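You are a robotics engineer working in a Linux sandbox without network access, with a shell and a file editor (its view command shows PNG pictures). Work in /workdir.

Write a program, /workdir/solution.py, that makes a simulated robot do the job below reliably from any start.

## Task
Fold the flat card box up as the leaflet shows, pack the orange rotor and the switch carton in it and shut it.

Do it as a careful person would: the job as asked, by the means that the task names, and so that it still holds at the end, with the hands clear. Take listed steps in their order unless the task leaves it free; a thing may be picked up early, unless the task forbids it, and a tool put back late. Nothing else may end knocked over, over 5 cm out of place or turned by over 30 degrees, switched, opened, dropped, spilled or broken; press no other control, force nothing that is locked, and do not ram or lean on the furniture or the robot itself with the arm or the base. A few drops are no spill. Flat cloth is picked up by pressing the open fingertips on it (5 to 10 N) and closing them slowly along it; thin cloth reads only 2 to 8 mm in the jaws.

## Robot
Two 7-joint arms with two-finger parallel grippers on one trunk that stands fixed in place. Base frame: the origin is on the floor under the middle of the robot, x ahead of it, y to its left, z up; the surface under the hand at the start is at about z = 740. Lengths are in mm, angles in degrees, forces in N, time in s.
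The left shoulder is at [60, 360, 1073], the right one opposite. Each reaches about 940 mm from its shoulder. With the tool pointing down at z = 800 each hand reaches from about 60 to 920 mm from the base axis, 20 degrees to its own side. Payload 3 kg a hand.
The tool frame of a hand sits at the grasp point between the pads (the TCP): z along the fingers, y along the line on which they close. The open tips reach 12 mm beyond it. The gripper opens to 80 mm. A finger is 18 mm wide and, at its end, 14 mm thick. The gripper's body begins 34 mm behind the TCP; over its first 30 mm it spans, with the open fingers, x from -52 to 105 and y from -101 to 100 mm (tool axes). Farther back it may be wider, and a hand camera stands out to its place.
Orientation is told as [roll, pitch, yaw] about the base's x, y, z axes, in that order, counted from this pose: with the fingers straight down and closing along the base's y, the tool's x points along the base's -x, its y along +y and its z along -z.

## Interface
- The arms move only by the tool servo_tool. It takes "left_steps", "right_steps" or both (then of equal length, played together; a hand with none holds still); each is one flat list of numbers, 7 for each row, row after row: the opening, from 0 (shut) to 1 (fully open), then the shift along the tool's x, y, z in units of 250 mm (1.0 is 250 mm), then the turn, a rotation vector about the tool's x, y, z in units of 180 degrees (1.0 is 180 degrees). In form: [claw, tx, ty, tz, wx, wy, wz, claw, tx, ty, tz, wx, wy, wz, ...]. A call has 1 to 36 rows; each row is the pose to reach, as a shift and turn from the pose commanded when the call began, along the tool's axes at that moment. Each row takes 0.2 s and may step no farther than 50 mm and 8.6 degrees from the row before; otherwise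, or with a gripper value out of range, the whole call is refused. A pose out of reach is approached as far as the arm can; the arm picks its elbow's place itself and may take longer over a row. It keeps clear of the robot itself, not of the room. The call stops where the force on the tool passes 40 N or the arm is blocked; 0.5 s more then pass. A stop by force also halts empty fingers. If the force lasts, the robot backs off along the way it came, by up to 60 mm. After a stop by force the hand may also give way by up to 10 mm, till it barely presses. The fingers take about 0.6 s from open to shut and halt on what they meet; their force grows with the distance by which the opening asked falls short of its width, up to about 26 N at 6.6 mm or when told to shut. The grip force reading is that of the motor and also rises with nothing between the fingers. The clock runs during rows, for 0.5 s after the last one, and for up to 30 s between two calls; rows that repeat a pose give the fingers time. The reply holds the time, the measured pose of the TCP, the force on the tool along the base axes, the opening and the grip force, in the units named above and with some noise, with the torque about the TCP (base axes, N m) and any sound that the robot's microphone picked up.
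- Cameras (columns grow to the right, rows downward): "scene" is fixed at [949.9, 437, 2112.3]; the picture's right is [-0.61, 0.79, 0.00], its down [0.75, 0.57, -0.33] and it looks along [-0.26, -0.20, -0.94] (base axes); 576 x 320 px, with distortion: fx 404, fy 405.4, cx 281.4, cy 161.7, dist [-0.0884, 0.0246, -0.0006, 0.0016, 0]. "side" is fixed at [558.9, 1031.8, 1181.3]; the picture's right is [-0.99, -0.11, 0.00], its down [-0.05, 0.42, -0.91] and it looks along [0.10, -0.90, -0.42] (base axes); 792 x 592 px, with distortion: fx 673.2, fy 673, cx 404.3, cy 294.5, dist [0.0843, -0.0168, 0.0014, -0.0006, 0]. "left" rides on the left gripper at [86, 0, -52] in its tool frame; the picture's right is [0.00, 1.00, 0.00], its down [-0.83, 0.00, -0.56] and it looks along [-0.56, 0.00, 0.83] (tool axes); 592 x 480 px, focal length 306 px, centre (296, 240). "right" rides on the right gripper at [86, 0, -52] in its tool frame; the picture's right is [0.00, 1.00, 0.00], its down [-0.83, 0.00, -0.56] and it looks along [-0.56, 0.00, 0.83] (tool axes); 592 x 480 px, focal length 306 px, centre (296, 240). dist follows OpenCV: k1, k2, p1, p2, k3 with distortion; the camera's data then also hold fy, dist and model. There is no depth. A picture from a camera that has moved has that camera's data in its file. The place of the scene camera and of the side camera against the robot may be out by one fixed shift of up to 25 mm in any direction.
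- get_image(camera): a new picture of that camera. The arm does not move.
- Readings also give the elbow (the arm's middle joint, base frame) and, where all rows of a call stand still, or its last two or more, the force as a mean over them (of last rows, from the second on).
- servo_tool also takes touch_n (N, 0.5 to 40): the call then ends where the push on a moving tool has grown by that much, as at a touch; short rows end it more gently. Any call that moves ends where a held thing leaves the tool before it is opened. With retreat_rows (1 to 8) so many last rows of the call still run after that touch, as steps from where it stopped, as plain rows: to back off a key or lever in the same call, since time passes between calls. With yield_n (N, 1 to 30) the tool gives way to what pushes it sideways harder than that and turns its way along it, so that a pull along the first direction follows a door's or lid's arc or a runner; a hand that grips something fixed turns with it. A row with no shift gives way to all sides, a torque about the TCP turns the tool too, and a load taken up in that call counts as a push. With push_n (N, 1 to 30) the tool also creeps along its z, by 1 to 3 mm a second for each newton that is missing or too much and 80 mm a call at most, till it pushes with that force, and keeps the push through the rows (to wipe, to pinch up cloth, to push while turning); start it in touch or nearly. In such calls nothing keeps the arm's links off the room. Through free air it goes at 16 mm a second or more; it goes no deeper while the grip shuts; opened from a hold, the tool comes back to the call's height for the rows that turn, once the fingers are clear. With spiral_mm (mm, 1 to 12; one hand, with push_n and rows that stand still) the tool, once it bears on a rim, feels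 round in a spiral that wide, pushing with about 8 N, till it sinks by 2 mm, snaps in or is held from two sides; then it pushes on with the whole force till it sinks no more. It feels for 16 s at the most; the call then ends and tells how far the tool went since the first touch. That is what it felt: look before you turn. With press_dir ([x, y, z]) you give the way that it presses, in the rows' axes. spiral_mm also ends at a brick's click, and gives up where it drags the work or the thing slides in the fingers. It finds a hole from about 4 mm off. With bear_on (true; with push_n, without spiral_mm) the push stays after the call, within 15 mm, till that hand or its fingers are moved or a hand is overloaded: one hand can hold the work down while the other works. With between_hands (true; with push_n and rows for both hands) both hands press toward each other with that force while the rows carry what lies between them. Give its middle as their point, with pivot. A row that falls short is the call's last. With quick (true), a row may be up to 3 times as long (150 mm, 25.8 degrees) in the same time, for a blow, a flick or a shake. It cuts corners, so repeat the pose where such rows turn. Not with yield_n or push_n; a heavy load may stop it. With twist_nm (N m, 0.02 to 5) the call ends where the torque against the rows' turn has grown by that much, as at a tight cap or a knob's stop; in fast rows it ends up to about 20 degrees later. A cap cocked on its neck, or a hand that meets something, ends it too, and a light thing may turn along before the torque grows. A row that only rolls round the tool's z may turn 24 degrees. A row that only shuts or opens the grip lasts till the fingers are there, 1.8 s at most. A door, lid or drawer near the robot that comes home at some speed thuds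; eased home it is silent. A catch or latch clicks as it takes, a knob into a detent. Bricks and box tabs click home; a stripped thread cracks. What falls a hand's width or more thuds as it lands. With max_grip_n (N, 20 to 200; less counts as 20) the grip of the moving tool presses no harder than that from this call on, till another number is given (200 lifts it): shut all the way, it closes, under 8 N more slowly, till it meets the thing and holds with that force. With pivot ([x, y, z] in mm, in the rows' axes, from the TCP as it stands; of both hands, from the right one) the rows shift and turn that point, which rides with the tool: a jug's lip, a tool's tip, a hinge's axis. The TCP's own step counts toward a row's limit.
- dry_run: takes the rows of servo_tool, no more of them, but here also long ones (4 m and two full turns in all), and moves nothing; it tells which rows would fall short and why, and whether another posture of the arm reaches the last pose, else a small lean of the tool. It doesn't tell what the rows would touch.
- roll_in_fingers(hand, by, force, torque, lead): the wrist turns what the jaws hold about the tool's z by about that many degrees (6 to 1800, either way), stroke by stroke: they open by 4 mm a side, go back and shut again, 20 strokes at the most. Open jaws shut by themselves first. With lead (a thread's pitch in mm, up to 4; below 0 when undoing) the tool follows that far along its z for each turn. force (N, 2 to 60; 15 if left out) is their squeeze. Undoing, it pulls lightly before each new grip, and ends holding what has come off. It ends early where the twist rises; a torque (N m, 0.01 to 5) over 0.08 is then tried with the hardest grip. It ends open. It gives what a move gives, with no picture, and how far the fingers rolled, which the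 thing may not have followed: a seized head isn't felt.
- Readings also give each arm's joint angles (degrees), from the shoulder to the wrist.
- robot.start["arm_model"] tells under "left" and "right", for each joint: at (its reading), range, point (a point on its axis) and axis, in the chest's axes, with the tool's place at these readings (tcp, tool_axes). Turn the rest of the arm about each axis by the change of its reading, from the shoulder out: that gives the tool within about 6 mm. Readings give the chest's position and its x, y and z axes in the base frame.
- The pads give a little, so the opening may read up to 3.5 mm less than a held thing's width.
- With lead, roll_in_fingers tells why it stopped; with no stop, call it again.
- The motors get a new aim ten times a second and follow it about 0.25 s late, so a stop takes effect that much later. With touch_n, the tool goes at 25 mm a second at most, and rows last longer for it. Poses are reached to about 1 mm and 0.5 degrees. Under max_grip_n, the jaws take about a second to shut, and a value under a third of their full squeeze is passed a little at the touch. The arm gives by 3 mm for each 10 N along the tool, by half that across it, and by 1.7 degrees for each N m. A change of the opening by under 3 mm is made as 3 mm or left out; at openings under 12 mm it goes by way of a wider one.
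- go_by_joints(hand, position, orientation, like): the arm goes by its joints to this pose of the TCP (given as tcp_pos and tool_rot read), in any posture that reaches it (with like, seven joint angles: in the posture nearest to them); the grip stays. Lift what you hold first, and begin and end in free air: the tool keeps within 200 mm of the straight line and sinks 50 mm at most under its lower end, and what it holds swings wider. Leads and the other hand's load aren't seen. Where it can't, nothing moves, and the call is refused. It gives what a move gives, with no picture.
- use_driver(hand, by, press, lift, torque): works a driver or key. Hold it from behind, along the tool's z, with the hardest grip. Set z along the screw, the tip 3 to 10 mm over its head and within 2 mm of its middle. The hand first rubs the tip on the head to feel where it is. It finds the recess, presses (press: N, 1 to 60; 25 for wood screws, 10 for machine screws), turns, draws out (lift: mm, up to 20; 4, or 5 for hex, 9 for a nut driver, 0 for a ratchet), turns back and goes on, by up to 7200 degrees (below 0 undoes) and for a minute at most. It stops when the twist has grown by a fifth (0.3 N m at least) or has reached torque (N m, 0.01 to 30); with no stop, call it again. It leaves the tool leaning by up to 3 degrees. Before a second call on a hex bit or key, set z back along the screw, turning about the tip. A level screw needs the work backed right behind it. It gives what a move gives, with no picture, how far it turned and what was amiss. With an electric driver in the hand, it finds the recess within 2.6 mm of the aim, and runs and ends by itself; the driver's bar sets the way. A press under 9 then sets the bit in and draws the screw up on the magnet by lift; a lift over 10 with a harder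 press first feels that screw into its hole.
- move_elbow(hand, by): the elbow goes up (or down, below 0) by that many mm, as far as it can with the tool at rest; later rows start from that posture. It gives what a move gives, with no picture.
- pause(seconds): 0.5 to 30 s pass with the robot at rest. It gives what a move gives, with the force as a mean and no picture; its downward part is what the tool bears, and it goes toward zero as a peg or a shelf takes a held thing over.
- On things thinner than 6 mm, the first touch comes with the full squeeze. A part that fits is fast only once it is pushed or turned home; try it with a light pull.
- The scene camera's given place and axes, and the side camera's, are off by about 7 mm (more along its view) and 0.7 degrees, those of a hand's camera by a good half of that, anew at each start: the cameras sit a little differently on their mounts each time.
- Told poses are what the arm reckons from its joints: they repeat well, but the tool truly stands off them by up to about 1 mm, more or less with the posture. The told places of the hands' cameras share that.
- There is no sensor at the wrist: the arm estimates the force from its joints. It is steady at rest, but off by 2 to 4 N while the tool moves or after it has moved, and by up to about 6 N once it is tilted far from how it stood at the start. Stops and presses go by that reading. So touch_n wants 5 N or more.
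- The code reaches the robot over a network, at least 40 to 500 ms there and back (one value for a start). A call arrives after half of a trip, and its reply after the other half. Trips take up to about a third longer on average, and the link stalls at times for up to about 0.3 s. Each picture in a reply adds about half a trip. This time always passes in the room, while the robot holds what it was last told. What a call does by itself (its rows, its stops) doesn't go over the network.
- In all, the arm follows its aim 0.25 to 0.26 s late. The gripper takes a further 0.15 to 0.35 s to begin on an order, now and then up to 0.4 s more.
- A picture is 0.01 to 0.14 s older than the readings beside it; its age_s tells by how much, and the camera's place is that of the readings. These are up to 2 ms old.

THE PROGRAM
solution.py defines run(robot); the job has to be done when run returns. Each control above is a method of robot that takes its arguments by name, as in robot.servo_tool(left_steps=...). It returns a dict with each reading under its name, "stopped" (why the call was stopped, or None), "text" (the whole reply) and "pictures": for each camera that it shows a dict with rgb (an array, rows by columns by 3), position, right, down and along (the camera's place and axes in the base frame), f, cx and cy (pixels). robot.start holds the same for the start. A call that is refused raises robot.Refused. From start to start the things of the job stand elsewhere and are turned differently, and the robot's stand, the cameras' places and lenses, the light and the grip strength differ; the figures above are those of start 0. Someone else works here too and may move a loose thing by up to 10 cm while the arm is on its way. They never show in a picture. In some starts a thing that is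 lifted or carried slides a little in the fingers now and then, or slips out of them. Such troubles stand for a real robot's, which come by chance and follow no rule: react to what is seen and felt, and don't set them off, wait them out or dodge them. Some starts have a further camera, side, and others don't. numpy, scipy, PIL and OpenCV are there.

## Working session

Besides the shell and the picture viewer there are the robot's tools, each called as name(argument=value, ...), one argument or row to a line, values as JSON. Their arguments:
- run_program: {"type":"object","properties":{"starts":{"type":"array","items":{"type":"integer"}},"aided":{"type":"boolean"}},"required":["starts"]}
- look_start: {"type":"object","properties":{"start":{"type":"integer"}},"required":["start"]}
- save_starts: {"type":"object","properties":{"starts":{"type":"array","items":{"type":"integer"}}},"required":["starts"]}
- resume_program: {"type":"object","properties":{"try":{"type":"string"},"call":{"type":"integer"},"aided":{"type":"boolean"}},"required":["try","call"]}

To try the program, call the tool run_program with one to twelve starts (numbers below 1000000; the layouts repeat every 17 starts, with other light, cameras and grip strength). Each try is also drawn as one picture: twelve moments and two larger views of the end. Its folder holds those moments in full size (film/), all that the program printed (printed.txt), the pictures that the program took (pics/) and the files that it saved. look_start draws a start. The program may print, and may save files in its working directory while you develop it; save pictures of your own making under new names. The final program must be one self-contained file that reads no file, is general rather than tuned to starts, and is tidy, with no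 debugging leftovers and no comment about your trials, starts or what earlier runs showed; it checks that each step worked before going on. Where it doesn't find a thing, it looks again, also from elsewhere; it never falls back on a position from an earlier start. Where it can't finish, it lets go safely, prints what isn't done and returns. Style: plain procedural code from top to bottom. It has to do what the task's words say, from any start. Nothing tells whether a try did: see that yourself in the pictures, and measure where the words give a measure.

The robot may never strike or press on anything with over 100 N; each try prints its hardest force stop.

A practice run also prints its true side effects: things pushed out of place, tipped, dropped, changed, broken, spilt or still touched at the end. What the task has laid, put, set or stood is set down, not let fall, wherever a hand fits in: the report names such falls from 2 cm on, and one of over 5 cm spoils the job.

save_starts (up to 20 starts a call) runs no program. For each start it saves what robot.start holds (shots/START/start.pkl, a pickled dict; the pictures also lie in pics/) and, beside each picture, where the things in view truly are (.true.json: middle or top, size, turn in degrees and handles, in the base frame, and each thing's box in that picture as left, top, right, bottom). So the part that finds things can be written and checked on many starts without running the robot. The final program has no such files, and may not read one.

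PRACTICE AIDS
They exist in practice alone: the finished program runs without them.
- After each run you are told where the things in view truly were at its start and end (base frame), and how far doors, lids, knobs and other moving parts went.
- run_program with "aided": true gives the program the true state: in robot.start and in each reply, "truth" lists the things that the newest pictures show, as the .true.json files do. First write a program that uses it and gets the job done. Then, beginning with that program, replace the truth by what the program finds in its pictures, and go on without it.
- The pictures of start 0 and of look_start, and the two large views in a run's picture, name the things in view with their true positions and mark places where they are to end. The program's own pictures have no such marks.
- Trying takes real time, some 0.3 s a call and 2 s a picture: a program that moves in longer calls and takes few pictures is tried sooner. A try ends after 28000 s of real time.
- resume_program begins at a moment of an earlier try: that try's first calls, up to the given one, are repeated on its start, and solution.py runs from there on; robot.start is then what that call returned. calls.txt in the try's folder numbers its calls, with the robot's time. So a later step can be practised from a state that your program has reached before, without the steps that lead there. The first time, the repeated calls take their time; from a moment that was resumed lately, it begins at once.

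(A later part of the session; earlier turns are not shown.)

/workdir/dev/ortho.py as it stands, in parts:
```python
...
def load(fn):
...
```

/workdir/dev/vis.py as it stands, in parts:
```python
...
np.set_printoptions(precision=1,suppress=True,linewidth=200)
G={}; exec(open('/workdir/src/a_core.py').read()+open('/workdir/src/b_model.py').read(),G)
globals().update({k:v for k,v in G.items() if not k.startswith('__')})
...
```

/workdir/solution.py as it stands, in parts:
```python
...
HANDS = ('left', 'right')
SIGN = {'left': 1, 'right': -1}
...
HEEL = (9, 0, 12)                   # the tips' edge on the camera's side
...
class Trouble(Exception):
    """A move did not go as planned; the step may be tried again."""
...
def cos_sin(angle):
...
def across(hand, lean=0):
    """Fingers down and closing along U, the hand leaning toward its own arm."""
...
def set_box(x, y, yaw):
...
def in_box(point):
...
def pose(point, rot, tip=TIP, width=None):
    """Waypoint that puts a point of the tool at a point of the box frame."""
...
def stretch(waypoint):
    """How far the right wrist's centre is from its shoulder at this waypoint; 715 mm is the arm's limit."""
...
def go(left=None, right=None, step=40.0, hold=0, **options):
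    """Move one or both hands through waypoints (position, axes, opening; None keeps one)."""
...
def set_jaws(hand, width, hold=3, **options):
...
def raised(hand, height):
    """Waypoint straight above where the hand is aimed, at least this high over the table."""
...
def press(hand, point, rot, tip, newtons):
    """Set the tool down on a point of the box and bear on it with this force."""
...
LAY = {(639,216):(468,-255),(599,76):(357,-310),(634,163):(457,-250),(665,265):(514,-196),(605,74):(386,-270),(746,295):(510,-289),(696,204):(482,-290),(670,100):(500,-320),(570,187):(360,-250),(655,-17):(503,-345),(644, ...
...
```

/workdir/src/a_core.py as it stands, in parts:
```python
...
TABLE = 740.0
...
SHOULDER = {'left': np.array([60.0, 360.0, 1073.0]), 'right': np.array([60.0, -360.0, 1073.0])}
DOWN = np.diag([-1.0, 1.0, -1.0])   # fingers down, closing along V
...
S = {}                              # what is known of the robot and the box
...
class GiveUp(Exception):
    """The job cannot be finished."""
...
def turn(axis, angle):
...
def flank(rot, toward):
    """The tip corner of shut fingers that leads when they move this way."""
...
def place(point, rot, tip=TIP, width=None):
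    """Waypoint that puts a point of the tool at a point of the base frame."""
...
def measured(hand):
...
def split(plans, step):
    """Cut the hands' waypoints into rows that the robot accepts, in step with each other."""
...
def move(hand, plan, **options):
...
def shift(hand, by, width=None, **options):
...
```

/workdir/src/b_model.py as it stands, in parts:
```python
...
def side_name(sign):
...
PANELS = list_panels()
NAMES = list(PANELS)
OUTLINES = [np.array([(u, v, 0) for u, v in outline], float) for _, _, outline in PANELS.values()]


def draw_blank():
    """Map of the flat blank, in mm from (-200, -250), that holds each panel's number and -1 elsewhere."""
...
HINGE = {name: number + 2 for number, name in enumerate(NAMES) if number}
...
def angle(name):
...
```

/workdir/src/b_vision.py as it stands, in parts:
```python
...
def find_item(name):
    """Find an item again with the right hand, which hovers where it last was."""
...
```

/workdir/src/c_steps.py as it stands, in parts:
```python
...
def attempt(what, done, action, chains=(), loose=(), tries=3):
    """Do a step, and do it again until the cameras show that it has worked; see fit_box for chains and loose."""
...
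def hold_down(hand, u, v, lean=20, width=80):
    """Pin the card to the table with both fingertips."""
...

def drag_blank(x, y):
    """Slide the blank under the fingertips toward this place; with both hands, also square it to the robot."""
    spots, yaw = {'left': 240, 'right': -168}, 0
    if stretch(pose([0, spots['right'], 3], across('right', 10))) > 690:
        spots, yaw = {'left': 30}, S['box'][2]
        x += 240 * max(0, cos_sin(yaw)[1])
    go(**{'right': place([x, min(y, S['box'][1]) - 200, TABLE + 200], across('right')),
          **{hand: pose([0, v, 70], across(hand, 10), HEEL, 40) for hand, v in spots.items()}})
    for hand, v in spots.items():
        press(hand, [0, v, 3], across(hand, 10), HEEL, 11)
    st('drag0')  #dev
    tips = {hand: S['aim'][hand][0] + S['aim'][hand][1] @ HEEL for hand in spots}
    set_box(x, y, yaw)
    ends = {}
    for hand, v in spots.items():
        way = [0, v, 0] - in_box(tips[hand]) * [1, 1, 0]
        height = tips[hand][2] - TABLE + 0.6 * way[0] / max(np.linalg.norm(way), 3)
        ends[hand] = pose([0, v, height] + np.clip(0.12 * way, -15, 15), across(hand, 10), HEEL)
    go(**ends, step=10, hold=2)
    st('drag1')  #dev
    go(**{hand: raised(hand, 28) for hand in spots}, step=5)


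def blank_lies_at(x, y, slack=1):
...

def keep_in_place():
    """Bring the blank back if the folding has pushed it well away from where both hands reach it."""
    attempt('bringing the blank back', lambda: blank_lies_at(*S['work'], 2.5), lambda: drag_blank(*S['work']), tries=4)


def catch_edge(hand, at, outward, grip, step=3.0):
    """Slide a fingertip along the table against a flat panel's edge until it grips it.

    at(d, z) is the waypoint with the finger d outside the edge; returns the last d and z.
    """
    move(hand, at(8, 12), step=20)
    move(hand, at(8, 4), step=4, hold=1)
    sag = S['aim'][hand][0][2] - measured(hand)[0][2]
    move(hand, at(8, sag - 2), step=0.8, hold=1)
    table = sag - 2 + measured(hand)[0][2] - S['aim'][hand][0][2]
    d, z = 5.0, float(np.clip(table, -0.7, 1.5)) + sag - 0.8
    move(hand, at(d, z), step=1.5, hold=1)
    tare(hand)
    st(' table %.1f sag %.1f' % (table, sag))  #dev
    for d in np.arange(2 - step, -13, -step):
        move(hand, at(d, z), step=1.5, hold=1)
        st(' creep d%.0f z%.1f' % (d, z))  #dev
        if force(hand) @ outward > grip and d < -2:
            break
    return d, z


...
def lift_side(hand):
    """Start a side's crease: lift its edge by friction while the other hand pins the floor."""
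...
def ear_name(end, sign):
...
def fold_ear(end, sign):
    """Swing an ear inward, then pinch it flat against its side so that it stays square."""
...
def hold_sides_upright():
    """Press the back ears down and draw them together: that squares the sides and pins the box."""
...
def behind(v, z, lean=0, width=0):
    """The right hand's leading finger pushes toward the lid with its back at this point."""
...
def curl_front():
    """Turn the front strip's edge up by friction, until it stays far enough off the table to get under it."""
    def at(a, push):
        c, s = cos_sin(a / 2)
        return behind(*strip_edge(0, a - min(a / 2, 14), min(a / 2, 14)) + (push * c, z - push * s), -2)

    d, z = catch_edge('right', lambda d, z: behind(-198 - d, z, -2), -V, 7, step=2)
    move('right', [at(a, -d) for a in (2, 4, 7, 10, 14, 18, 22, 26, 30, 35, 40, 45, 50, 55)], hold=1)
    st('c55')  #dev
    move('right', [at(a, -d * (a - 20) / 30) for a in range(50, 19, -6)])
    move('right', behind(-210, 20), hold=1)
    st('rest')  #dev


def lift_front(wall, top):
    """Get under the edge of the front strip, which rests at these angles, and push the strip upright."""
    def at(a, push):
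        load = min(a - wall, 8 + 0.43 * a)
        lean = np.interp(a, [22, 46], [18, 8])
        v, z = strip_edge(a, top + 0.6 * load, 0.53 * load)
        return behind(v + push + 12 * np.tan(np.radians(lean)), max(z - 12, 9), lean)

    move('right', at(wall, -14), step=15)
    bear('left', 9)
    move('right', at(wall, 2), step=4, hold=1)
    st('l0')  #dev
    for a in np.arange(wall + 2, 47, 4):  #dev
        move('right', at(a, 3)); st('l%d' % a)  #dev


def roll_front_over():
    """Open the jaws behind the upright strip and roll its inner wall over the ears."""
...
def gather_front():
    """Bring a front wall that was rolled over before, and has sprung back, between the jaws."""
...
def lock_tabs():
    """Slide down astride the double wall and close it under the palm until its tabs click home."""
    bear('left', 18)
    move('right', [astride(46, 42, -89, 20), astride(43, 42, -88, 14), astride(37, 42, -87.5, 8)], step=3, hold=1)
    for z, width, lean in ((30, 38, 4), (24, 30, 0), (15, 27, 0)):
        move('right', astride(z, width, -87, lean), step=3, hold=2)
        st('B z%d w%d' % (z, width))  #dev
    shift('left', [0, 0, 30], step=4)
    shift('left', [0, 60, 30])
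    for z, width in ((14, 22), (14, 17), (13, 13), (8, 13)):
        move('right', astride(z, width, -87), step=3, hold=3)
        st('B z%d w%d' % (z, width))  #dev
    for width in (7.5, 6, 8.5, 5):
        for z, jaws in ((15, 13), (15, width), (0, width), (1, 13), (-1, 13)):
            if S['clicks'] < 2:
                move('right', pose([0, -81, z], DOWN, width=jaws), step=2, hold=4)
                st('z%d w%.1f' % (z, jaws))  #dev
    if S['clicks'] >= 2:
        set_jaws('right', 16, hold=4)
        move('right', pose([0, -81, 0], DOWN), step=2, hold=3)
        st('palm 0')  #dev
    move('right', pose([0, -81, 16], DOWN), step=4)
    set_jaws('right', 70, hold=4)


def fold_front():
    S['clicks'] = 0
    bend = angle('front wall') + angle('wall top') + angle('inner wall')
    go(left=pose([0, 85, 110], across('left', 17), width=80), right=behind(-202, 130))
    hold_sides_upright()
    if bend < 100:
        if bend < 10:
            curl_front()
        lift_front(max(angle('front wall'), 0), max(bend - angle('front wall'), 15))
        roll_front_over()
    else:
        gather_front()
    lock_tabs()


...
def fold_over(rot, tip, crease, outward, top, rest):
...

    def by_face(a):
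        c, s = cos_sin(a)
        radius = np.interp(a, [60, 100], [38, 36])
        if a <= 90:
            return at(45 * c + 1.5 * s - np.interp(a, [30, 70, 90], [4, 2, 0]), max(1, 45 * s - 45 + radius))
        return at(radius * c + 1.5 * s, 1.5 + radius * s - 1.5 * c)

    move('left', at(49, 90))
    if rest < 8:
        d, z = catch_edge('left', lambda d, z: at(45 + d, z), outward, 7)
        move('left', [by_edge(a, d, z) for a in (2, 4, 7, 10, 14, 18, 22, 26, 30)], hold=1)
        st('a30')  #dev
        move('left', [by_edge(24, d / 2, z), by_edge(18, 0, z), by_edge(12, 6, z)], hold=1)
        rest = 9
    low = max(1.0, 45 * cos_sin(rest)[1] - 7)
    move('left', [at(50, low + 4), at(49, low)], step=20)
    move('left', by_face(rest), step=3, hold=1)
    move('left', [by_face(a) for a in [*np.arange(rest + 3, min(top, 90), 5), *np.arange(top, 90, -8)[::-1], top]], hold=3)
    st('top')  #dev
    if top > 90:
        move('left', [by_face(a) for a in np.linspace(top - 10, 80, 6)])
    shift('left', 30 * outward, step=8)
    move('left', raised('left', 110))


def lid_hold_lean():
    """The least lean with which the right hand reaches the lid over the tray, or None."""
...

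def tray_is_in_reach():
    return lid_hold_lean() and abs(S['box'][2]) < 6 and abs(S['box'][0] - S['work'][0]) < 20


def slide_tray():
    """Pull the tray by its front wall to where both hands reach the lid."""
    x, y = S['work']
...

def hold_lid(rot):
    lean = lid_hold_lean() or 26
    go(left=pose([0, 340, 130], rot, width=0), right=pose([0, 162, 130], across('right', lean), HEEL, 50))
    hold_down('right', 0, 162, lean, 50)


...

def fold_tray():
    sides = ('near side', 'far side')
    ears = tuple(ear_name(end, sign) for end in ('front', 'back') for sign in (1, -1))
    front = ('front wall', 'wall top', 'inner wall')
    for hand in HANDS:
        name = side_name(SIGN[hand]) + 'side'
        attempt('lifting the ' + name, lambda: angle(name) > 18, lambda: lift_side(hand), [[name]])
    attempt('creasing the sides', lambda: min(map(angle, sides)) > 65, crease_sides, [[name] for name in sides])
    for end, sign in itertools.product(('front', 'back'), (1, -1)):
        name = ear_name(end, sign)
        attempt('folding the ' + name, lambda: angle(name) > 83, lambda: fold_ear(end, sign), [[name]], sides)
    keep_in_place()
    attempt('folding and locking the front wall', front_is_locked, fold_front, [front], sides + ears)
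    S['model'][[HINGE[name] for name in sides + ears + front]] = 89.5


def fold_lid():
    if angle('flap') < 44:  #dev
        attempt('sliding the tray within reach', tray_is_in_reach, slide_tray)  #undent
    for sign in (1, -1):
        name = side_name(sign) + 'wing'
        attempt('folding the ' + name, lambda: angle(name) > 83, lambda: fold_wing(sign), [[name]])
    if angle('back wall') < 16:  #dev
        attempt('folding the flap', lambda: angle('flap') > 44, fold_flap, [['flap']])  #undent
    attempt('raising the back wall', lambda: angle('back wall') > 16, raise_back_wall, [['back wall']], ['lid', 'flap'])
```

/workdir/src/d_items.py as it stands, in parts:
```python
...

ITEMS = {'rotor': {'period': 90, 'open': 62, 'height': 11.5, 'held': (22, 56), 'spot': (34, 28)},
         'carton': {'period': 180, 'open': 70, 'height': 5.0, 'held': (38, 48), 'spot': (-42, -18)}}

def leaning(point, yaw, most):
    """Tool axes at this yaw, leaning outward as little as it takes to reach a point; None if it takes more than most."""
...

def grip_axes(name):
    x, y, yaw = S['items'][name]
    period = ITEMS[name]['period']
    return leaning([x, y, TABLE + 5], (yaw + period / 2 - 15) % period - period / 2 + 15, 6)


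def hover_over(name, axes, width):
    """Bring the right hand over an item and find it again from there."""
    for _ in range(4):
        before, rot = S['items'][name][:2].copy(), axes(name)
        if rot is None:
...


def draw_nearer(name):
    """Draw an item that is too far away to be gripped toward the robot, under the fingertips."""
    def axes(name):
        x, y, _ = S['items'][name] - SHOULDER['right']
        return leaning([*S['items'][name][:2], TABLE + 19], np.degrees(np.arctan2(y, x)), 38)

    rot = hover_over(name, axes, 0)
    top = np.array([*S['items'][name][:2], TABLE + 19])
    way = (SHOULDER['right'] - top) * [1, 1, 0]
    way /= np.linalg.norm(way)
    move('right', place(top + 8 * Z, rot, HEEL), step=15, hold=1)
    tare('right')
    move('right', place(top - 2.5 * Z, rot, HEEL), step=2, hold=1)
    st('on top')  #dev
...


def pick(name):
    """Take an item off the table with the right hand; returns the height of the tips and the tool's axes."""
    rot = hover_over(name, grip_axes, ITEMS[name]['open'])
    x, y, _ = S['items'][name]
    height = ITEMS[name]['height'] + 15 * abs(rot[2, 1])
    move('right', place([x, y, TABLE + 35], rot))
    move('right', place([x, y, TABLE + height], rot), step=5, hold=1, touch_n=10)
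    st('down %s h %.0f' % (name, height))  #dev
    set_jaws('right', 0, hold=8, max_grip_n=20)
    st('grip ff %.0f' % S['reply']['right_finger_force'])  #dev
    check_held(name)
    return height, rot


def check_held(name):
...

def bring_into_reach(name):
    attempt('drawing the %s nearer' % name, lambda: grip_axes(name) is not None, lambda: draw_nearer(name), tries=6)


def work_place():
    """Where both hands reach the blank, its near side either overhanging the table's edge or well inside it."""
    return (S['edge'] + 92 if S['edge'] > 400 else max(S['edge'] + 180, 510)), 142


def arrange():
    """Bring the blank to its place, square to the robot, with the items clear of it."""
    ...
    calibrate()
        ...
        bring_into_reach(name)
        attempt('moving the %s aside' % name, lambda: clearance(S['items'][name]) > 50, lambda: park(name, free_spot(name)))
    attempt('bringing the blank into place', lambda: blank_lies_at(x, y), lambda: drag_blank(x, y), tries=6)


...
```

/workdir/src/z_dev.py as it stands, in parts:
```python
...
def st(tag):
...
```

```bash
cd /workdir; ./mk vision; cat > /tmp/lay.py <<'E'
import json,glob,sys,numpy as np
sys.path.insert(0,'/workdir')
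src=open('/workdir/solution.py').read(); exec(src)
L=[]
for n in range(17):
    T={}
    for f in glob.glob('/workdir/shots/%d/pics/*true.json'%n):
        d=json.load(open(f)); 
        for t in (d if isinstance(d,list) else d['things']): T[t['name']]=t
    b=T['flat card box']; r=T['orange rotor']; c=T['switch carton']
    e=LAY[(int(b['centre'][0]),int(b['centre'][1]))]
    L.append(dict(n=n,box=(*b['centre'][:2],b['yaw']),rotor=r['centre'][:2],carton=c['centre'][:2],edge=e[0],right=e[1]))
if __name__=='__main__':
  for l in L:
    set_box(*l['box'])
    print(l['n'],l['box'],l['rotor'],l['carton'],l['edge'],l['right'],'str %.0f %.0f'%(stretch(pose([0,-168,3],across('right',10))),stretch(pose([-50,-175,3],across('right',10)))))
E
python3 /tmp/lay.py; cat runs/065_start17/log.txt runs/065_start29/log.txt runs/065_start33/log.txt | grep -E "^(surve|bring|TROU)" | cut -c1-90
```

```text
0 (639.0, 216.0, 23.0) [727.0, -183.0] [779.0, -59.0] 468 -255 str 686 637
1 (599.0, 76.0, 0.0) [602.0, -228.0] [424.0, -190.0] 357 -310 str 512 465
2 (634.0, 163.0, -19.0) [766.0, -55.0] [793.0, -183.0] 457 -250 str 532 498
3 (665.0, 265.0, -4.0) [864.0, -49.0] [631.0, -104.0] 514 -196 str 649 607
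4 (605.0, 74.0, -17.0) [829.0, -150.0] [594.0, -194.0] 386 -270 str 469 430
5 (746.0, 295.0, 17.0) [747.0, -68.0] [609.0, -36.0] 510 -289 str 796 747
6 (696.0, 204.0, 1.0) [760.0, -114.0] [602.0, -73.0] 482 -290 str 657 610
7 (670.0, 100.0, 1.0) [851.0, -262.0] [685.0, -197.0] 500 -320 str 589 541
8 (570.0, 187.0, 2.0) [781.0, -156.0] [544.0, -175.0] 360 -250 str 546 501
9 (655.0, -17.0, -7.0) [915.0, -151.0] [570.0, -297.0] 503 -345 str 513 465
10 (644.0, 115.0, 8.0) [599.0, -127.0] [620.0, -261.0] 332 -300 str 594 545
11 (568.0, 65.0, -2.0) [636.0, -211.0] [497.0, -232.0] 350 -310 str 474 428
12 (652.0, 215.0, 29.0) [752.0, -101.0] [580.0, -40.0] 460 -235 str 718 668
13 (587.0, 126.0, 17.0) [758.0, -135.0] [556.0, -208.0] 421 -255 str 578 529
14 (569.0, 142.0, 15.0) [770.0, -194.0] [427.0, -231.0] 360 -290 str 563 514
15 (539.0, 113.0, 15.0) [677.0, -138.0] [479.0, -195.0] 421 -260 str 524 475
16 (535.0, 155.0, 7.0) [711.0, -176.0] [505.0, -109.0] 414 -245 str 515 469
surve #4 t=2 box 640 220 24.0 rotor 735 -185 139 carton 790 -60 52 edge 504
bringblankintoreach #15 t=21 box 675 207 23.7 
bringblankintoreach #25 t=36 box 689 209 24.3 
bringblankintoreach #35 t=50 box 693 209 24.5 
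bringblankintoreach #46 t=64 box 696 210 24.5 
bringblankintoreach #56 t=79 box 696 210 24.5 
bringblankintoreach #66 t=92 box 696 210 24.5 
surve #4 t=3 box 658 218 30.0 rotor 758 -97 71 carton 581 -37 136 edge 456
bringblankintoreach #15 t=22 box 658 227 29.6 
bringblankintoreach #25 t=37 box 663 234 30.0 
bringblankintoreach #36 t=53 box 667 236 30.2 
bringblankintoreach #47 t=68 box 673 229 30.3 
bringblankintoreach #58 t=83 box 670 233 30.1 
bringblankintoreach #68 t=98 box 670 233 30.2 
surve #4 t=3 box 530 154 7.2 rotor 707 -180 71 carton 505 -115 157 edge 384
TROUBLE bringing the blank into reach stopped in row 2 (left hand): the force on the tool 
bringblankintoreach #18 t=29 box 539 158 7.5 
bringblankintoreach #31 t=51 box 555 157 3.5 
bringblankintoreach #44 t=73 box 560 156 1.8 
TROUBLE folding the near wing stopped in row 3 (left hand): the force on the tool passed i
TROUBLE folding the near wing stopped in row 4 (left hand): the force on the tool passed i
```

```bash
cd /workdir; cat > src/extra.py <<'E'

def fold_lid():
    rot = across('left', 20)
    hold_lid(rot)
    tip = flank(rot, U)
    def at(u, z, v=270): return pose([u, v, z], rot, tip, 0)
    for u, v in ((-140, 270), (-160, 270), (-140, 320)):
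        move('left', at(u, 90, v)); move('left', at(u, 12, v), step=20); move('left', at(u, 4, v), step=4, hold=1)
        try:
            for z in np.arange(3, -2.1, -0.5):
                move('left', at(u, z, v), hold=1); st('u%d z%.1f q%s' % (u, z, np.round(S['reply']['left_joint angles'])))
        except Trouble as t:
            st('trouble')
        shift('left', [0, 0, 20])
    raise GiveUp('exp')
def withdraw(): pass
E
./mk vision 065_start42:226
```

```text
(no output)
```

resume_program(
  try="065_start42",
  call=226,
)

```text
start 42: the program ran to its end; ended at 443 s after 55 calls; force stops 0; side effects: spares lid is still touched; picture: runs/070_start42/film.png
truly, at the start (base frame, mm): flat card box middle [570.0, 187.0, 741.0], turned 2.0 degrees; orange rotor middle [781.0, -156.0, 749.0], turned -28.0 degrees; flat card box inside top [570.0, 188.0, 743.0], turned 2.0 degrees; switch carton middle [544.0, -175.0, 749.0], turned -119.0 degrees; flat card box left back ear middle [448.0, 295.0, 741.0], turned to 0.0 degrees (shut 90.0, open 0.0); flat card box left side middle [452.0, 182.0, 741.0], turned to 0.0 degrees (shut 90.0, open 0.0); flat card box back wall middle [566.0, 300.0, 741.0], turned to -0.0 degrees (shut 90.0, open 0.0); flat card box left lid wing middle [454.0, 407.0, 741.0], turned to 0.0 degrees (shut 90.0, open 0.0); flat card box lid middle [562.0, 408.0, 741.0], turned to 0.0 degrees (shut 90.0, open 0.0); flat card box left front ear middle [457.0, 70.0, 741.0], turned to -0.0 degrees (shut 90.0, open 0.0); flat card box front wall middle [575.0, 74.0, 741.0], turned to -0.0 degrees (shut 90.0, open 0.0); flat card box right back ear middle [684.0, 304.0, 741.0], turned to 0.0 degrees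 (shut 90.0, open 0.0); flat card box right side middle [688.0, 191.0, 741.0], turned to 0.0 degrees (shut 90.0, open 0.0); flat card box wall top middle [576.0, 44.0, 741.0], turned to -0.0 degrees (shut 90.0, open 0.0); flat card box right lid wing middle [669.0, 415.0, 741.0], turned to 0.0 degrees (shut 90.0, open 0.0); flat card box inner wall middle [577.0, 14.0, 741.0], turned to -0.0 degrees (shut 90.0, open 0.0)
truly, at the end (base frame, mm): flat card box middle [537.0, 146.0, 742.0], turned 2.0 degrees; orange rotor middle [781.0, -156.0, 749.0], turned -28.0 degrees; flat card box inside top [537.0, 148.0, 743.0], turned 2.0 degrees; switch carton middle [544.0, -175.0, 749.0], turned -119.0 degrees; flat card box back wall middle [533.0, 259.0, 741.0], turned to -0.0 degrees (shut 90.0, open 0.0); flat card box lid middle [529.0, 367.0, 741.0], turned to 0.0 degrees (shut 90.0, open 0.0); flat card box left lid wing middle [421.0, 366.0, 742.0], turned to 0.1 degrees (shut 90.0, open 0.0); flat card box left back ear middle [471.0, 227.0, 769.0], turned to 88.9 degrees (shut 90.0, open 0.0); flat card box right back ear middle [597.0, 232.0, 769.0], turned to 89.5 degrees (shut 90.0, open 0.0); flat card box right lid wing middle [616.0, 374.0, 762.0], turned to 88.7 degrees (shut 90.0, open 0.0); flat card box lid flap middle [524.0, 470.0, 742.0], turned to 0.0 degrees (shut 90.0, open 0.0); flat card box left side middle [445.0, 142.0, 768.0], turned to 88.8 degrees (shut 90.0, open 0.0); flat card box right side middle [629.0, 150.0, 768.0], turned to 88.8 degrees (shut 90.0, open 0.0); flat card box inner wall middle [541.0, 66.0, 769.0], turned to 97.5 degrees (shut 90.0, open 0.0); flat card box wall top middle [541.0, 63.0, 795.0], turned to 81.6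 degrees (shut 90.0, open 0.0); flat card box front wall middle [541.0, 59.0, 768.0], turned to 89.5 degrees (shut 90.0, open 0.0)
truly, parts that move: flat card box left back ear turns from 90 (shut) to 0 (open) degrees: 0 at the start, -1.8 to 168.9 on the way, 88.9 at the end; flat card box left side turns from 90 (shut) to 0 (open) degrees: 0 at the start, 0 to 135.8 on the way, 88.8 at the end; flat card box back wall turns from 90 (shut) to 0 (open) degrees: -0 at the start, -0.2 to 0.9 on the way, -0 at the end; flat card box left lid wing turns from 90 (shut) to 0 (open) degrees: 0 at the start, 0 to 0.1 on the way, 0.1 at the end; flat card box lid turns from 90 (shut) to 0 (open) degrees: 0 at the start, 0 to 0.1 on the way, 0 at the end; flat card box left front ear turns from 90 (shut) to 0 (open) degrees: -0 at the start, -1.7 to 155.2 on the way, 89.6 at the end; flat card box front wall turns from 90 (shut) to 0 (open) degrees: -0 at the start, -0 to 90.5 on the way, 89.5 at the end; flat card box right back ear turns from 90 (shut) to 0 (open) degrees: 0 at the start, 0 to 168.9 on the way, 89.5 at the end
Not done: exp, and all that follows it.
```

```bash
cd /workdir; sed -E 's/ t=[0-9]+//; s/R -?[0-9]+ .*//' runs/070_start42/detail.txt | cut -c1-120
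```

```text
hold #236 L 0 340 130.9 F -1 -1 0 
u-140 z3.0 q[  -1.   16.   -5.  158.   71.   22. -163.] #240 L -151 261 6.8 F -1 -1 2 
u-140 z2.5 q[  -1.   16.   -5.  158.   71.   22. -163.] #241 L -151 261 6.8 F -1 -1 2 
u-140 z2.0 q[  -1.   16.   -5.  158.   71.   22. -163.] #242 L -152 261 5.7 F -1 -1 2 
u-140 z1.5 q[  -1.   17.   -5.  157.   71.   22. -164.] #243 L -151 262 5.1 F -1 0 2 
u-140 z1.0 q[  -1.   17.   -5.  157.   72.   22. -164.] #244 L -151 262 4.4 F -1 0 2 
u-140 z0.5 q[  -1.   17.   -5.  157.   72.   22. -164.] #245 L -151 262 4.5 F -1 0 2 
u-140 z0.0 q[  -1.   17.   -5.  157.   72.   22. -164.] #246 L -151 261 3.7 F -1 0 2 
u-140 z-0.5 q[  -1.   17.   -5.  157.   72.   22. -164.] #247 L -151 261 2.9 F -1 1 1 
u-140 z-1.0 q[  -1.   17.   -5.  157.   72.   22. -164.] #248 L -151 262 2.8 F -1 -2 4 
u-140 z-1.5 q[  -1.   17.   -5.  157.   72.   22. -164.] #249 L -151 262 2.8 F 0 0 4 
u-140 z-2.0 q[  -1.   17.   -5.  157.   72.   22. -164.] #250 L -151 262 2.8 F -1 -1 8 
u-160 z3.0 q[   1.   15.   -7.  160.   75.   22. -167.] #255 L -171 262 6.6 F -1 -2 1 
u-160 z2.5 q[   1.   15.   -7.  160.   75.   22. -167.] #256 L -171 261 6.0 F 0 -2 1 
u-160 z2.0 q[   1.   15.   -7.  160.   75.   22. -167.] #257 L -171 262 5.3 F -1 -2 1 
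u-160 z1.5 q[   1.   16.   -7.  160.   75.   22. -167.] #258 L -171 262 4.7 F -1 -2 1 
u-160 z1.0 q[   1.   16.   -7.  160.   75.   22. -167.] #259 L -171 262 4.8 F 0 -2 1 
u-160 z0.5 q[   1.   16.   -6.  160.   76.   22. -168.] #260 L -172 262 3.8 F 0 -2 1 
u-160 z0.0 q[   1.   16.   -6.  160.   76.   22. -168.] #261 L -171 262 2.7 F -1 -2 1 
u-160 z-0.5 q[   1.   16.   -6.  160.   76.   22. -168.] #262 L -171 262 2.8 F 0 -2 1 
u-160 z-1.0 q[   1.   16.   -6.  160.   76.   22. -168.] #263 L -171 262 2.6 F 0 -2 3 
u-160 z-1.5 q[   1.   16.   -6.  160.   76.   22. -168.] #264 L -171 262 2.6 F 0 -5 7 
u-160 z-2.0 q[   1.   16.   -6.  160.   76.   22. -168.] #265 L -171 262 2.6 F 0 -5 7 
u-140 z3.0 q[  -4.   17.  -11.  156.   64.   25. -165.] #270 L -151 312 5.8 F 0 -1 0 
u-140 z2.5 q[  -4.   17.  -11.  156.   64.   25. -165.] #271 L -151 312 5.8 F 0 -1 0 
u-140 z2.0 q[  -4.   18.  -11.  156.   64.   25. -165.] #272 L -151 312 5.0 F 0 -1 0 
u-140 z1.5 q[  -4.   17.  -11.  156.   64.   25. -165.] #273 L -151 312 5.0 F 0 -1 0 
u-140 z1.0 q[  -4.   18.  -11.  156.   64.   25. -165.] #274 L -152 312 4.3 F 0 -1 -1 
u-140 z0.5 q[  -5.   18.  -11.  156.   64.   25. -165.] #275 L -151 312 3.2 F 0 -2 0 
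u-140 z0.0 q[  -5.   18.  -11.  156.   64.   25. -165.] #276 L -151 312 3.2 F 0 -2 0 
u-140 z-0.5 q[  -5.   18.  -11.  156.   65.   25. -166.] #277 L -151 312 2.9 F 1 -2 1 
u-140 z-1.0 q[  -5.   18.  -11.  156.   65.   25. -166.] #278 L -151 312 2.9 F 1 -2 2 
u-140 z-1.5 q[  -5.   18.  -11.  156.   65.   25. -166.] #279 L -151 312 2.9 F 0 -2 6 
u-140 z-2.0 q[  -5.   18.  -11.  156.   65.   25. -166.] #280 L -151 312 2.9 F 0 -2 6 
```

```bash
cd /workdir; cat > src/extra.py <<'E'

def fold_lid():
    rot = across('left', 20)
    hold_lid(rot)
    tip = flank(rot, U)
    def at(d, z, v=270): return pose([-150 - d, v, z], rot, tip, 0)
    move('left', at(8, 90))
    for name, lift, dig in (('asis', 0, 0.8), ('lift', 3, 0.8), ('lift', 3, 0.2), ('asis', 0, 0.8), ('lift', 3, 0.8), ('lift', 3, 0.2)):
        hand = 'left'
        try:
            move(hand, at(8, 12), step=20)
            move(hand, at(8, 4), step=4, hold=1)
            sag = S['aim'][hand][0][2] - measured(hand)[0][2]
            move(hand, at(8, sag - 2), step=0.8, hold=1)
            st('%s %.1f probe' % (name, dig))
            table = sag - 2 + measured(hand)[0][2] - S['aim'][hand][0][2]
            d, z = 5.0, float(np.clip(table, -0.7, 1.5)) + sag - dig
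            move(hand, [at(8, z + lift), at(d, z + lift), at(d, z)] if lift else at(d, z), step=1.5, hold=1)
            st(' table %.1f sag %.1f' % (table, sag))
            for d in (-1, -4, -7):
                move(hand, at(d, z), step=1.5, hold=1)
                st(' creep d%.0f z%.1f' % (d, z))
        except Trouble as t:
            st('trouble')
        shift('left', [0, 0, 15])
    raise GiveUp('exp')
def withdraw(): pass
E
./mk vision 065_start42:226
```

```text
(no output)
```

resume_program(
  try="065_start42",
  call=226,
)

```text
start 42: the program ran to its end; ended at 450 s after 49 calls; force stops 5, the hardest at 47 N; side effects: spares lid is still touched; picture: runs/071_start42/film.png
truly, at the start (base frame, mm): flat card box middle [570.0, 187.0, 741.0], turned 2.0 degrees; orange rotor middle [781.0, -156.0, 749.0], turned -28.0 degrees; flat card box inside top [570.0, 188.0, 743.0], turned 2.0 degrees; switch carton middle [544.0, -175.0, 749.0], turned -119.0 degrees; flat card box left back ear middle [448.0, 295.0, 741.0], turned to 0.0 degrees (shut 90.0, open 0.0); flat card box left side middle [452.0, 182.0, 741.0], turned to 0.0 degrees (shut 90.0, open 0.0); flat card box back wall middle [566.0, 300.0, 741.0], turned to -0.0 degrees (shut 90.0, open 0.0); flat card box left lid wing middle [454.0, 407.0, 741.0], turned to 0.0 degrees (shut 90.0, open 0.0); flat card box lid middle [562.0, 408.0, 741.0], turned to 0.0 degrees (shut 90.0, open 0.0); flat card box left front ear middle [457.0, 70.0, 741.0], turned to -0.0 degrees (shut 90.0, open 0.0); flat card box front wall middle [575.0, 74.0, 741.0], turned to -0.0 degrees (shut 90.0, open 0.0); flat card box right back ear middle [684.0, 304.0, 741.0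], turned to 0.0 degrees (shut 90.0, open 0.0); flat card box right side middle [688.0, 191.0, 741.0], turned to 0.0 degrees (shut 90.0, open 0.0); flat card box wall top middle [576.0, 44.0, 741.0], turned to -0.0 degrees (shut 90.0, open 0.0); flat card box right lid wing middle [669.0, 415.0, 741.0], turned to 0.0 degrees (shut 90.0, open 0.0); flat card box inner wall middle [577.0, 14.0, 741.0], turned to -0.0 degrees (shut 90.0, open 0.0)
truly, at the end (base frame, mm): flat card box middle [538.0, 147.0, 742.0], turned 2.0 degrees; orange rotor middle [781.0, -156.0, 749.0], turned -28.0 degrees; flat card box inside top [538.0, 149.0, 743.0], turned 2.0 degrees; switch carton middle [544.0, -175.0, 749.0], turned -119.0 degrees; flat card box back wall middle [534.0, 260.0, 742.0], turned to -0.0 degrees (shut 90.0, open 0.0); flat card box lid middle [530.0, 368.0, 741.0], turned to 0.0 degrees (shut 90.0, open 0.0); flat card box left lid wing middle [422.0, 368.0, 742.0], turned to 0.1 degrees (shut 90.0, open 0.0); flat card box left back ear middle [472.0, 228.0, 769.0], turned to 88.9 degrees (shut 90.0, open 0.0); flat card box right back ear middle [598.0, 233.0, 769.0], turned to 89.5 degrees (shut 90.0, open 0.0); flat card box right lid wing middle [617.0, 375.0, 762.0], turned to 88.7 degrees (shut 90.0, open 0.0); flat card box lid flap middle [526.0, 472.0, 742.0], turned to 0.0 degrees (shut 90.0, open 0.0); flat card box left side middle [446.0, 144.0, 768.0], turned to 88.8 degrees (shut 90.0, open 0.0); flat card box right side middle [630.0, 150.0, 768.0], turned to 88.8 degrees (shut 90.0, open 0.0); flat card box inner wall middle [541.0, 67.0, 769.0], turned to 97.5 degrees (shut 90.0, open 0.0); flat card box wall top middle [541.0, 64.0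, 795.0], turned to 81.6 degrees (shut 90.0, open 0.0); flat card box front wall middle [541.0, 60.0, 768.0], turned to 89.5 degrees (shut 90.0, open 0.0)
truly, parts that move: flat card box left back ear turns from 90 (shut) to 0 (open) degrees: 0 at the start, 0 to 89 on the way, 88.9 at the end; flat card box left side turns from 90 (shut) to 0 (open) degrees: 0 at the start, 0 to 88.8 on the way, 88.8 at the end; flat card box back wall turns from 90 (shut) to 0 (open) degrees: -0 at the start, -0 to -0 on the way, -0 at the end; flat card box left lid wing turns from 90 (shut) to 0 (open) degrees: 0 at the start, 0 to 0.1 on the way, 0.1 at the end; flat card box lid turns from 90 (shut) to 0 (open) degrees: 0 at the start, 0 to 0 on the way, 0 at the end; flat card box left front ear turns from 90 (shut) to 0 (open) degrees: -0 at the start, -0 to 89.6 on the way, 89.6 at the end; flat card box front wall turns from 90 (shut) to 0 (open) degrees: -0 at the start, -0 to 89.5 on the way, 89.5 at the end; flat card box right back ear turns from 90 (shut) to 0 (open) degrees: 0 at the start, 0 to 89.5 on the way, 89.5 at the end
Not done: exp, and all that follows it.
```

```bash
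cd /workdir; sed -E 's/ t=[0-9]+//; s/R -?[0-9]+ .*//' runs/$(ls runs | tail -1)/detail.txt | cut -c1-100
```

```text
hold #237 L 0 340 130.1 F -1 -2 0 
asis 0.8 probe #241 L -169 262 3.0 F -2 -2 8 
 table -0.1 sag 0.3 #242 L -166 262 2.7 F -4 -2 4 
 creep d-1 z-0.6 #243 L -160 262 2.8 F -3 -1 2 
 creep d-4 z-0.6 #244 L -157 262 2.9 F -2 0 2 
   >> stopped in row 3 (left hand): the force on the tool passed its limit at 40 N 
trouble #245 L -154 262 3.2 F -1 -1 0 
lift 0.8 probe #249 L -171 261 2.8 F -1 -2 9 
   >> stopped in row 8 (left hand): the force on the tool passed its limit at 40 N 
trouble #250 L -168 261 2.9 F -1 -2 1 
lift 0.2 probe #254 L -170 261 2.9 F -1 -2 5 
 table -0.2 sag 0.4 #255 L -167 262 2.7 F -1 -1 2 
 creep d-1 z0.0 #256 L -161 261 2.9 F -2 -1 0 
 creep d-4 z0.0 #257 L -158 261 2.8 F -2 -1 0 
 creep d-7 z0.0 #258 L -155 261 3.0 F -2 -1 0 
asis 0.8 probe #262 L -170 261 2.8 F -1 -3 9 
 table -0.3 sag 0.2 #263 L -167 261 3.0 F -4 -2 5 
   >> stopped in row 4 (left hand): the force on the tool passed its limit at 47 N 
trouble #264 L -163 261 2.9 F -2 -1 6 
lift 0.8 probe #268 L -170 261 2.7 F -3 -2 8 
 table -0.4 sag 0.2 #269 L -167 261 2.9 F -2 -2 4 
   >> stopped in row 3 (left hand): the force on the tool passed its limit at 40 N 
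trouble #270 L -165 262 3.1 F -2 -1 1 
   >> stopped in row 8 (left hand): the force on the tool passed its limit at 40 N 
trouble #274 L -170 262 3.5 F 0 0 1 
```

```bash
cd /workdir; rm -f src/extra.py; ./mk vision; cat > /tmp/t6.py <<'E'
exec(open('/tmp/lay.py').read().split("if __name__")[0])
for l in L:
  for k in ('rotor','carton'):
    p=np.array([*l[k],TABLE+19]); o=(p-SHOULDER['right'])*[1,1,0]; d=np.linalg.norm(o); o/=d
    if leaning([*l[k],TABLE+5],0,6) is None:
        yaw=np.degrees(np.arctan2(o[1],o[0]))
        print(l['n'],k,'dist %.0f'%d,[int(stretch(place(p,turn(np.cross(o,Z),a)@turn(Z,yaw)@DOWN))) for a in (0,6,12,20,30,34,38,42)], int(stretch(place(p+56*Z,turn(np.cross(o,Z),38)@turn(Z,yaw)@DOWN))))
E
python3 /tmp/t6.py; for t in 065_start20 064_start24; do grep -E "on top|drawn|stopped|drawi" runs/$t/detail.txt | sed -E 's/ t=[0-9]+//' | cut -c1-130; done; grep -E "drawi" runs/065_start26/log.txt | head -3
```

```text
3 rotor dist 862 [779, 758, 739, 717, 696, 690, 686, 683] 672
9 rotor dist 880 [797, 776, 757, 735, 714, 708, 703, 700] 690
on top #45 R 279 -262 22.7 F 0 0 4 sw-1/9 
drawn #46 R 228 -283 22.9 F 0 0 4 sw-1/7 
== drawirotorneare #53 box 597 217 -0.7 rotor 818 -70 181 carton 633 -108 139
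on top #57 R 233 -280 19.9 F 1 -1 3 sw-1/11 
   >> stopped in row 11 (right hand): the force on the tool passed its limit at 40 N 
== drawirotorneare #63 box 597 217 -0.7 rotor 817 -69 92 carton 633 -108 139
on top #69 R 187 -296 18.8 F -1 -2 4 sw-1/10 
drawn #70 R 137 -316 19.0 F 1 -1 5 sw-1/11 
== drawirotorneare #77 box 597 217 -0.7 rotor 724 -105 2 carton 633 -108 139
   >> stopped in row 4 (right hand): the held thing left the tool
   >> stopped in row 5 (right hand): the held thing left the tool
   >> stopped in row 6 (right hand): the held thing left the tool
TROUBLE drawing the rotor nearer the rotor lies too far away
drawirotorneare #33 t=44 box 603 147 0.1 rotor 921 -149 56 carton 574 -297 144
TROUBLE drawing the rotor nearer the rotor lies too far away
```

```bash
cd /workdir; grep -E "down (cart|rot)|grip|trouble|aside|released|>>.*(thud|left the)" runs/065_start22/detail.txt | head -14 | sed -E 's/ t=[0-9]+//' | cut -c1-150; echo; grep -E "down (cart|rot)|grip|trouble|pack|released|over|^set" runs/065_start38/detail.txt | sed -E 's/ t=[0-9]+//' | cut -c1-150;  grep -h -E "^(down|grip)" runs/06[45]*/detail.txt | grep -E "^grip" | sed -E 's/.* (w[0-9]+).*/\1/' | tr '\n' ' '
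```

```text
down rotor h 12 #53 R 143 -308 11.3 F 0 0 1 w62 sw0/-11 
grip ff 22 #54 R 144 -308 11.5 F 0 0 0 w27 sw0/-11 
released #58 R 153 -327 11.7 F 0 0 0 w34 sw0/-11 
== movinrotoraside #65 box 596 235 1.5 rotor 757 -88 100 carton 604 -31 150
down carton h 5 #70 R 7 -272 5.1 F 0 1 0 w70 sw0/-11 
grip ff 15 #71 R 7 -272 4.9 F 0 1 0 sw0/-11 
trouble #71 R 7 -272 4.9 F 0 1 0 sw0/-11 
== movincartoaside #76 box 596 235 1.5 rotor 757 -88 100 carton 609 -37 150
down carton h 5 #83 R -38 -341 5.6 F 1 1 0 w70 sw0/-9 
grip ff 22 #84 R -38 -341 5.1 F 1 1 0 w44 sw0/-9 
released #88 R 54 -397 4.9 F 1 1 0 w51 sw0/-12 
== movincartoaside #95 box 596 235 1.5 rotor 757 -88 100 carton 660 -161 153

down carton h 5 #316 R 86 -345 4.8 F 2 0 4 w70 sw-2/-1 
grip ff 20 #317 R 86 -345 4.9 F 1 0 4 w44 sw-2/-1 
over #320 R -42 -18 70.0 F 1 0 2 w44 sw-2/13 
set #322 R -41 -18 9.8 F 1 1 1 w44 sw-2/14 
released #323 R -41 -18 9.8 F 0 1 2 w51 sw-2/14 
== packicarto #328 box 497 150 1.0 carton -41 -1 90 
down rotor h 12 #333 R 327 -305 12.3 F 1 2 2 w62 sw-2/0 
grip ff 0 #334 R 327 -305 12.1 F 1 2 3 sw-2/1 
trouble #334 R 327 -305 12.1 F 1 2 3 sw-2/1 
== packirotor #339 box 497 150 1.0 carton -41 0 90 
down rotor h 12 #346 R 286 -272 12.3 F 1 1 2 w62 sw-2/0 
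grip ff 18 #347 R 286 -272 12.7 F 1 1 5 w27 sw-2/0 
over #350 R 34 28 77.2 F 1 1 2 w27 sw-2/16 
set #352 R 35 28 15.5 F 1 2 4 w27 sw-2/16 
released #353 R 35 28 15.2 F 1 2 3 w34 sw-2/16 
== packirotor #358 box 497 150 1.0 rotor 34 29 90 carton -41 -0 92 
w44 w44 w27 w44 w27 w44 w44 w27 w27 grip ff 15 #71 t=104 R 7 -272 4.9 F 0 1 0 sw0/-11  w44 w27 w44 w27 w44 w27 w44 w44 grip ff 0 #334 t=578 R 327 -305 12.1 F 1 2 3 sw-2/1  w27 
```

```bash
cd /workdir; cp -r src /tmp/src_071; python3 - <<'E'
import re
def sub(path, old, new):
    s=open(path).read(); assert s.count(old)==1,(path,old,s.count(old)); open(path,'w').write(s.replace(old,new))
def func(path, name, new):
    s=open(path).read(); m=re.search(r'^def %s\(.*?(?=^def |^# ---|\Z)'%name, s, re.S|re.M); assert m,name
    open(path,'w').write(s[:m.start()]+(new.strip('\n')+'\n\n\n' if new else '')+s[m.end():])
C='src/c_steps.py'; D='src/d_items.py'; B='src/b_vision.py'
func(C,'drag_blank','''
def drag_blank(x, y):
    """Slide the blank under the fingertips to this place and square it to the robot, with both hands if both reach it."""
    spots = {'left': ([0, 240], 40), 'right': ([-45, -170], 24)}
    if stretch(pose([-45, -170, 3], across('right', 10))) > 690:
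        spots = {'left': ([0, 30], 80)}
        x += 120 * max(0, cos_sin(S['box'][2])[1])
    go(**{'right': place([x, min(y, S['box'][1]) - 200, TABLE + 200], across('right')),
          **{hand: pose([*spot, 70], across(hand, 10), HEEL, width) for hand, (spot, width) in spots.items()}})
    for hand, (spot, _) in spots.items():
        press(hand, [*spot, 3], across(hand, 10), HEEL, 11)
    st('drag0')  #dev
    tips = {hand: S['aim'][hand][0] + S['aim'][hand][1] @ HEEL for hand in spots}
    set_box(x, y, 0)
    ends = {}
    for hand, (spot, _) in spots.items():
        way = [*spot, 0] - in_box(tips[hand]) * [1, 1, 0]
        height = tips[hand][2] - TABLE + 0.6 * way[0] / max(np.linalg.norm(way), 3)
        ends[hand] = pose([*spot, height] + np.clip(0.12 * way, -15, 15), across(hand, 10), HEEL)
    go(**ends, step=7, hold=2)
    st('drag1')  #dev
    go(**{hand: raised(hand, 28) for hand in spots}, step=5)
''')
sub(C,"    d, z = 5.0, float(np.clip(table, -0.7, 1.5)) + sag - 0.8\n",
"    dig = 0.2 if outward @ U < 0 else 0.8     # a tip that slides away from the robot jams if it presses\n    d, z = 5.0, float(np.clip(table, -0.7, 1.5)) + sag - dig\n")
sub(C,'''    d, z = catch_edge('right', lambda d, z: behind(-198 - d, z, -2), -V, 7, step=2)
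''','''    keep_in_place()
    go(left=pose([0, 190, 110], across('left', 20), HEEL, 80), right=behind(-206, 110))
    hold_down('left', 0, 190)
    d, z = catch_edge('right', lambda d, z: behind(-198 - d, z, -2), -V, 7, step=2)
''')
sub(C,'''    for a in np.arange(wall + 2, 47, 4):  #dev
        move('right', at(a, 3)); st('l%d' % a)  #dev
''','''    move('right', [at(a, 3) for a in np.linspace(wall + 2, 46, 15)], hold=1)
    st('l46')  #dev
''')
sub(C,'''        set_jaws('right', 16, hold=4)
        move('right', pose([0, -81, 0], DOWN), step=2, hold=3)
''','''        set_jaws('right', 16, hold=4)
        move('right', pose([0, -81, 15], DOWN), step=3, hold=1)
        move('right', pose([0, -81, 0], DOWN), step=2, hold=3)
''')
func(C,'fold_front','''
def front_bend():
    return sum(map(angle, FRONT))


def fold_front():
    attempt('turning up the front strip', lambda: front_bend() > 9, curl_front, [FRONT])
    keep_in_place()
    S['clicks'] = 0
    go(left=pose([0, 85, 110], across('left', 17), width=80), right=behind(-202, 130))
    hold_sides_upright()
    if front_bend() < 100:
        wall = np.clip(angle('front wall'), 0, 40)
        lift_front(wall, max(front_bend() - wall, 15))
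        roll_front_over()
    else:
        gather_front()
    lock_tabs()
''')
func(C,'tray_is_in_reach','''
def tray_is_in_reach():
    """The right hand reaches the lid, and the near wing overhangs the table's edge."""
    wing = S['origin'] + S['axes'] @ (262 * V)
    return lid_hold_lean() and abs(S['box'][2]) < 6 and -22 < wing[0] - S['work'][0] < 12
''')
sub(C,'''def hold_lid(rot):
''','''def hold_lid(rot):
    attempt('sliding the tray within reach', tray_is_in_reach, slide_tray)
''')
sub(C,"    lean = lid_hold_lean() or 26\n","    lean = lid_hold_lean()\n")
sub(C,'''    if angle('flap') < 44:  #dev
        attempt('sliding the tray within reach', tray_is_in_reach, slide_tray)  #undent
''','')
sub(C,"    move('left', at(49, 90))\n","    move('left', at(49, 62))\n")
sub(C,"    move('left', raised('left', 110))\n","    move('left', [raised('left', 75), pose([0, 350, 130], rot)])\n")
func(C,'fold_tray','''
def fold_tray():
    for hand in HANDS:
        name = side_name(SIGN[hand]) + 'side'
        attempt('lifting the ' + name, lambda: angle(name) > 18, lambda: lift_side(hand), [[name]])
    attempt('creasing the sides', lambda: min(map(angle, SIDES)) > 65, crease_sides, [[name] for name in SIDES])
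    for end, sign in itertools.product(('front', 'back'), (1, -1)):
        name = ear_name(end, sign)
        attempt('folding the ' + name, lambda: angle(name) > 83, lambda: fold_ear(end, sign), [[name]], SIDES)
    attempt('folding and locking the front wall', front_is_locked, fold_front, [FRONT], SIDES + EARS)
    S['model'][[HINGE[name] for name in SIDES + EARS + FRONT]] = 89.5
''')
sub('src/b_model.py',"NAMES = list(PANELS)\n","NAMES = list(PANELS)\nSIDES = ['near side', 'far side']\nEARS = [name for name in NAMES if name.endswith(' ear')]\nFRONT = ['front wall', 'wall top', 'inner wall']\n")
# items
sub(D,"""'held': (22, 56), 'spot': (34, 28)},""","""'held': (22, 56), 'spot': (34, 28),
                   'tops': ((0, 19), (10, 19), (32, 7))},""")
sub(D,"""'held': (38, 48), 'spot': (-42, -18)}}""","""'held': (38, 48), 'spot': (-42, -18),
                    'tops': ((0, 18), (10, 18), (17, 18))}}""")
func(D,'grip_axes','''
def grip_place(name):
    """Where the fingertips go to grip an item, and the tool's axes there; None if it lies too far away."""
    x, y, yaw = S['items'][name]
    period = ITEMS[name]['period']
    rot = leaning([x, y, TABLE + 5], (yaw + period / 2 - 15) % period - period / 2 + 15, 6)
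    return None if rot is None else (np.array([x, y, TABLE + ITEMS[name]['height'] + 15 * abs(rot[2, 1])]), rot)


def toward_shoulder(point):
    way = np.append(SHOULDER['right'][:2] - point[:2], 0)
    return way / np.linalg.norm(way)


def draw_place(name):
    """Where the fingertips can bear on a far item, and the tool's axes there; None if even that is too far."""
    way = toward_shoulder(S['items'][name])
    for nearer, height in ITEMS[name]['tops']:
        top = np.array([*S['items'][name][:2], TABLE + height]) + nearer * way
        rot = leaning(top, np.degrees(np.arctan2(-way[1], -way[0])), 23 + height // 2)     # the camera stays off the table
        if rot is not None:
            return top, rot
    return None
''')
func(D,'hover_over','''
def hover_over(name, aim, width):
    """Bring the right hand over the place on an item that aim gives, and find that place again from there."""
    before = None
    for _ in range(5):
        if aim(name) is None:
            raise Trouble('the %s lies too far away' % name)
        point, rot = aim(name)
        if before is not None and np.linalg.norm(point - before) < 15:
            return point, rot
        move('right', place([*point[:2], TABLE + 75], rot, width=width), hold=2)
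        find_item(name)
        before = point
    raise Trouble('the %s does not lie still' % name)
''')
func(D,'draw_nearer','''
def draw_nearer(name):
    """Draw an item that is too far away to be gripped toward the robot, under the fingertips."""
    top, rot = hover_over(name, draw_place, 0)
    move('right', place(top + 12 * Z, rot, HEEL), step=15, hold=1)
    move('right', place(top - 2.5 * Z, rot, HEEL), step=2, hold=1)
    st('on top')  #dev
    move('right', place(top - 2.5 * Z + 55 * toward_shoulder(top), rot, HEEL), step=6, hold=1)
    st('drawn')  #dev
    shift('right', [0, 0, 20], step=6)
    shift('right', [0, 0, 40], hold=1)
    find_item(name)
''')
func(D,'pick','''
def pick(name):
    """Take an item off the table with the right hand; returns the height of the tips and the tool's axes."""
    attempt('drawing the %s nearer' % name, lambda: grip_place(name), lambda: draw_nearer(name), tries=6)
    point, rot = hover_over(name, grip_place, ITEMS[name]['open'])
    move('right', place([*point[:2], TABLE + 35], rot))
    move('right', place(point, rot), step=5, hold=1, touch_n=10)
    st('down %s' % name)  #dev
    set_jaws('right', 0, hold=8, max_grip_n=20)
    st('grip ff %.0f' % S['reply']['right_finger_force'])  #dev
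    check_held(name)
    return point[2] - TABLE, rot
''')
func(D,'bring_into_reach','')
func(D,'work_place','''
def work_place():
    """Where both hands reach the blank, with its near side and wing overhanging the table's edge."""
    x = max(np.clip(490, S['edge'] + 92, S['edge'] + 112), 460)
    return x, np.interp(x, [460, 520], [170, 142])
''')
sub(D,'''        bring_into_reach(name)
        attempt('moving''','''        attempt('moving''')
sub(D,'''            bring_into_reach(name)
''','')
E
grep -n "x, y = S\['work'\]" -A3 src/c_steps.py; ./mk vision; python3 -m pyflakes solution.py 2>/dev/null | head
```

```text
356:    x, y = S['work']
357-    reachable = SHOULDER['right'][1] + np.sqrt(770 ** 2 - (x - SHOULDER['right'][0]) ** 2) - 102
358-    go(left=pose([0, 230, 190], across('left')), right=pose([0, -83, 120], DOWN, width=36))
359-    move('right', pose([0, -83, 24], DOWN), step=20)
```

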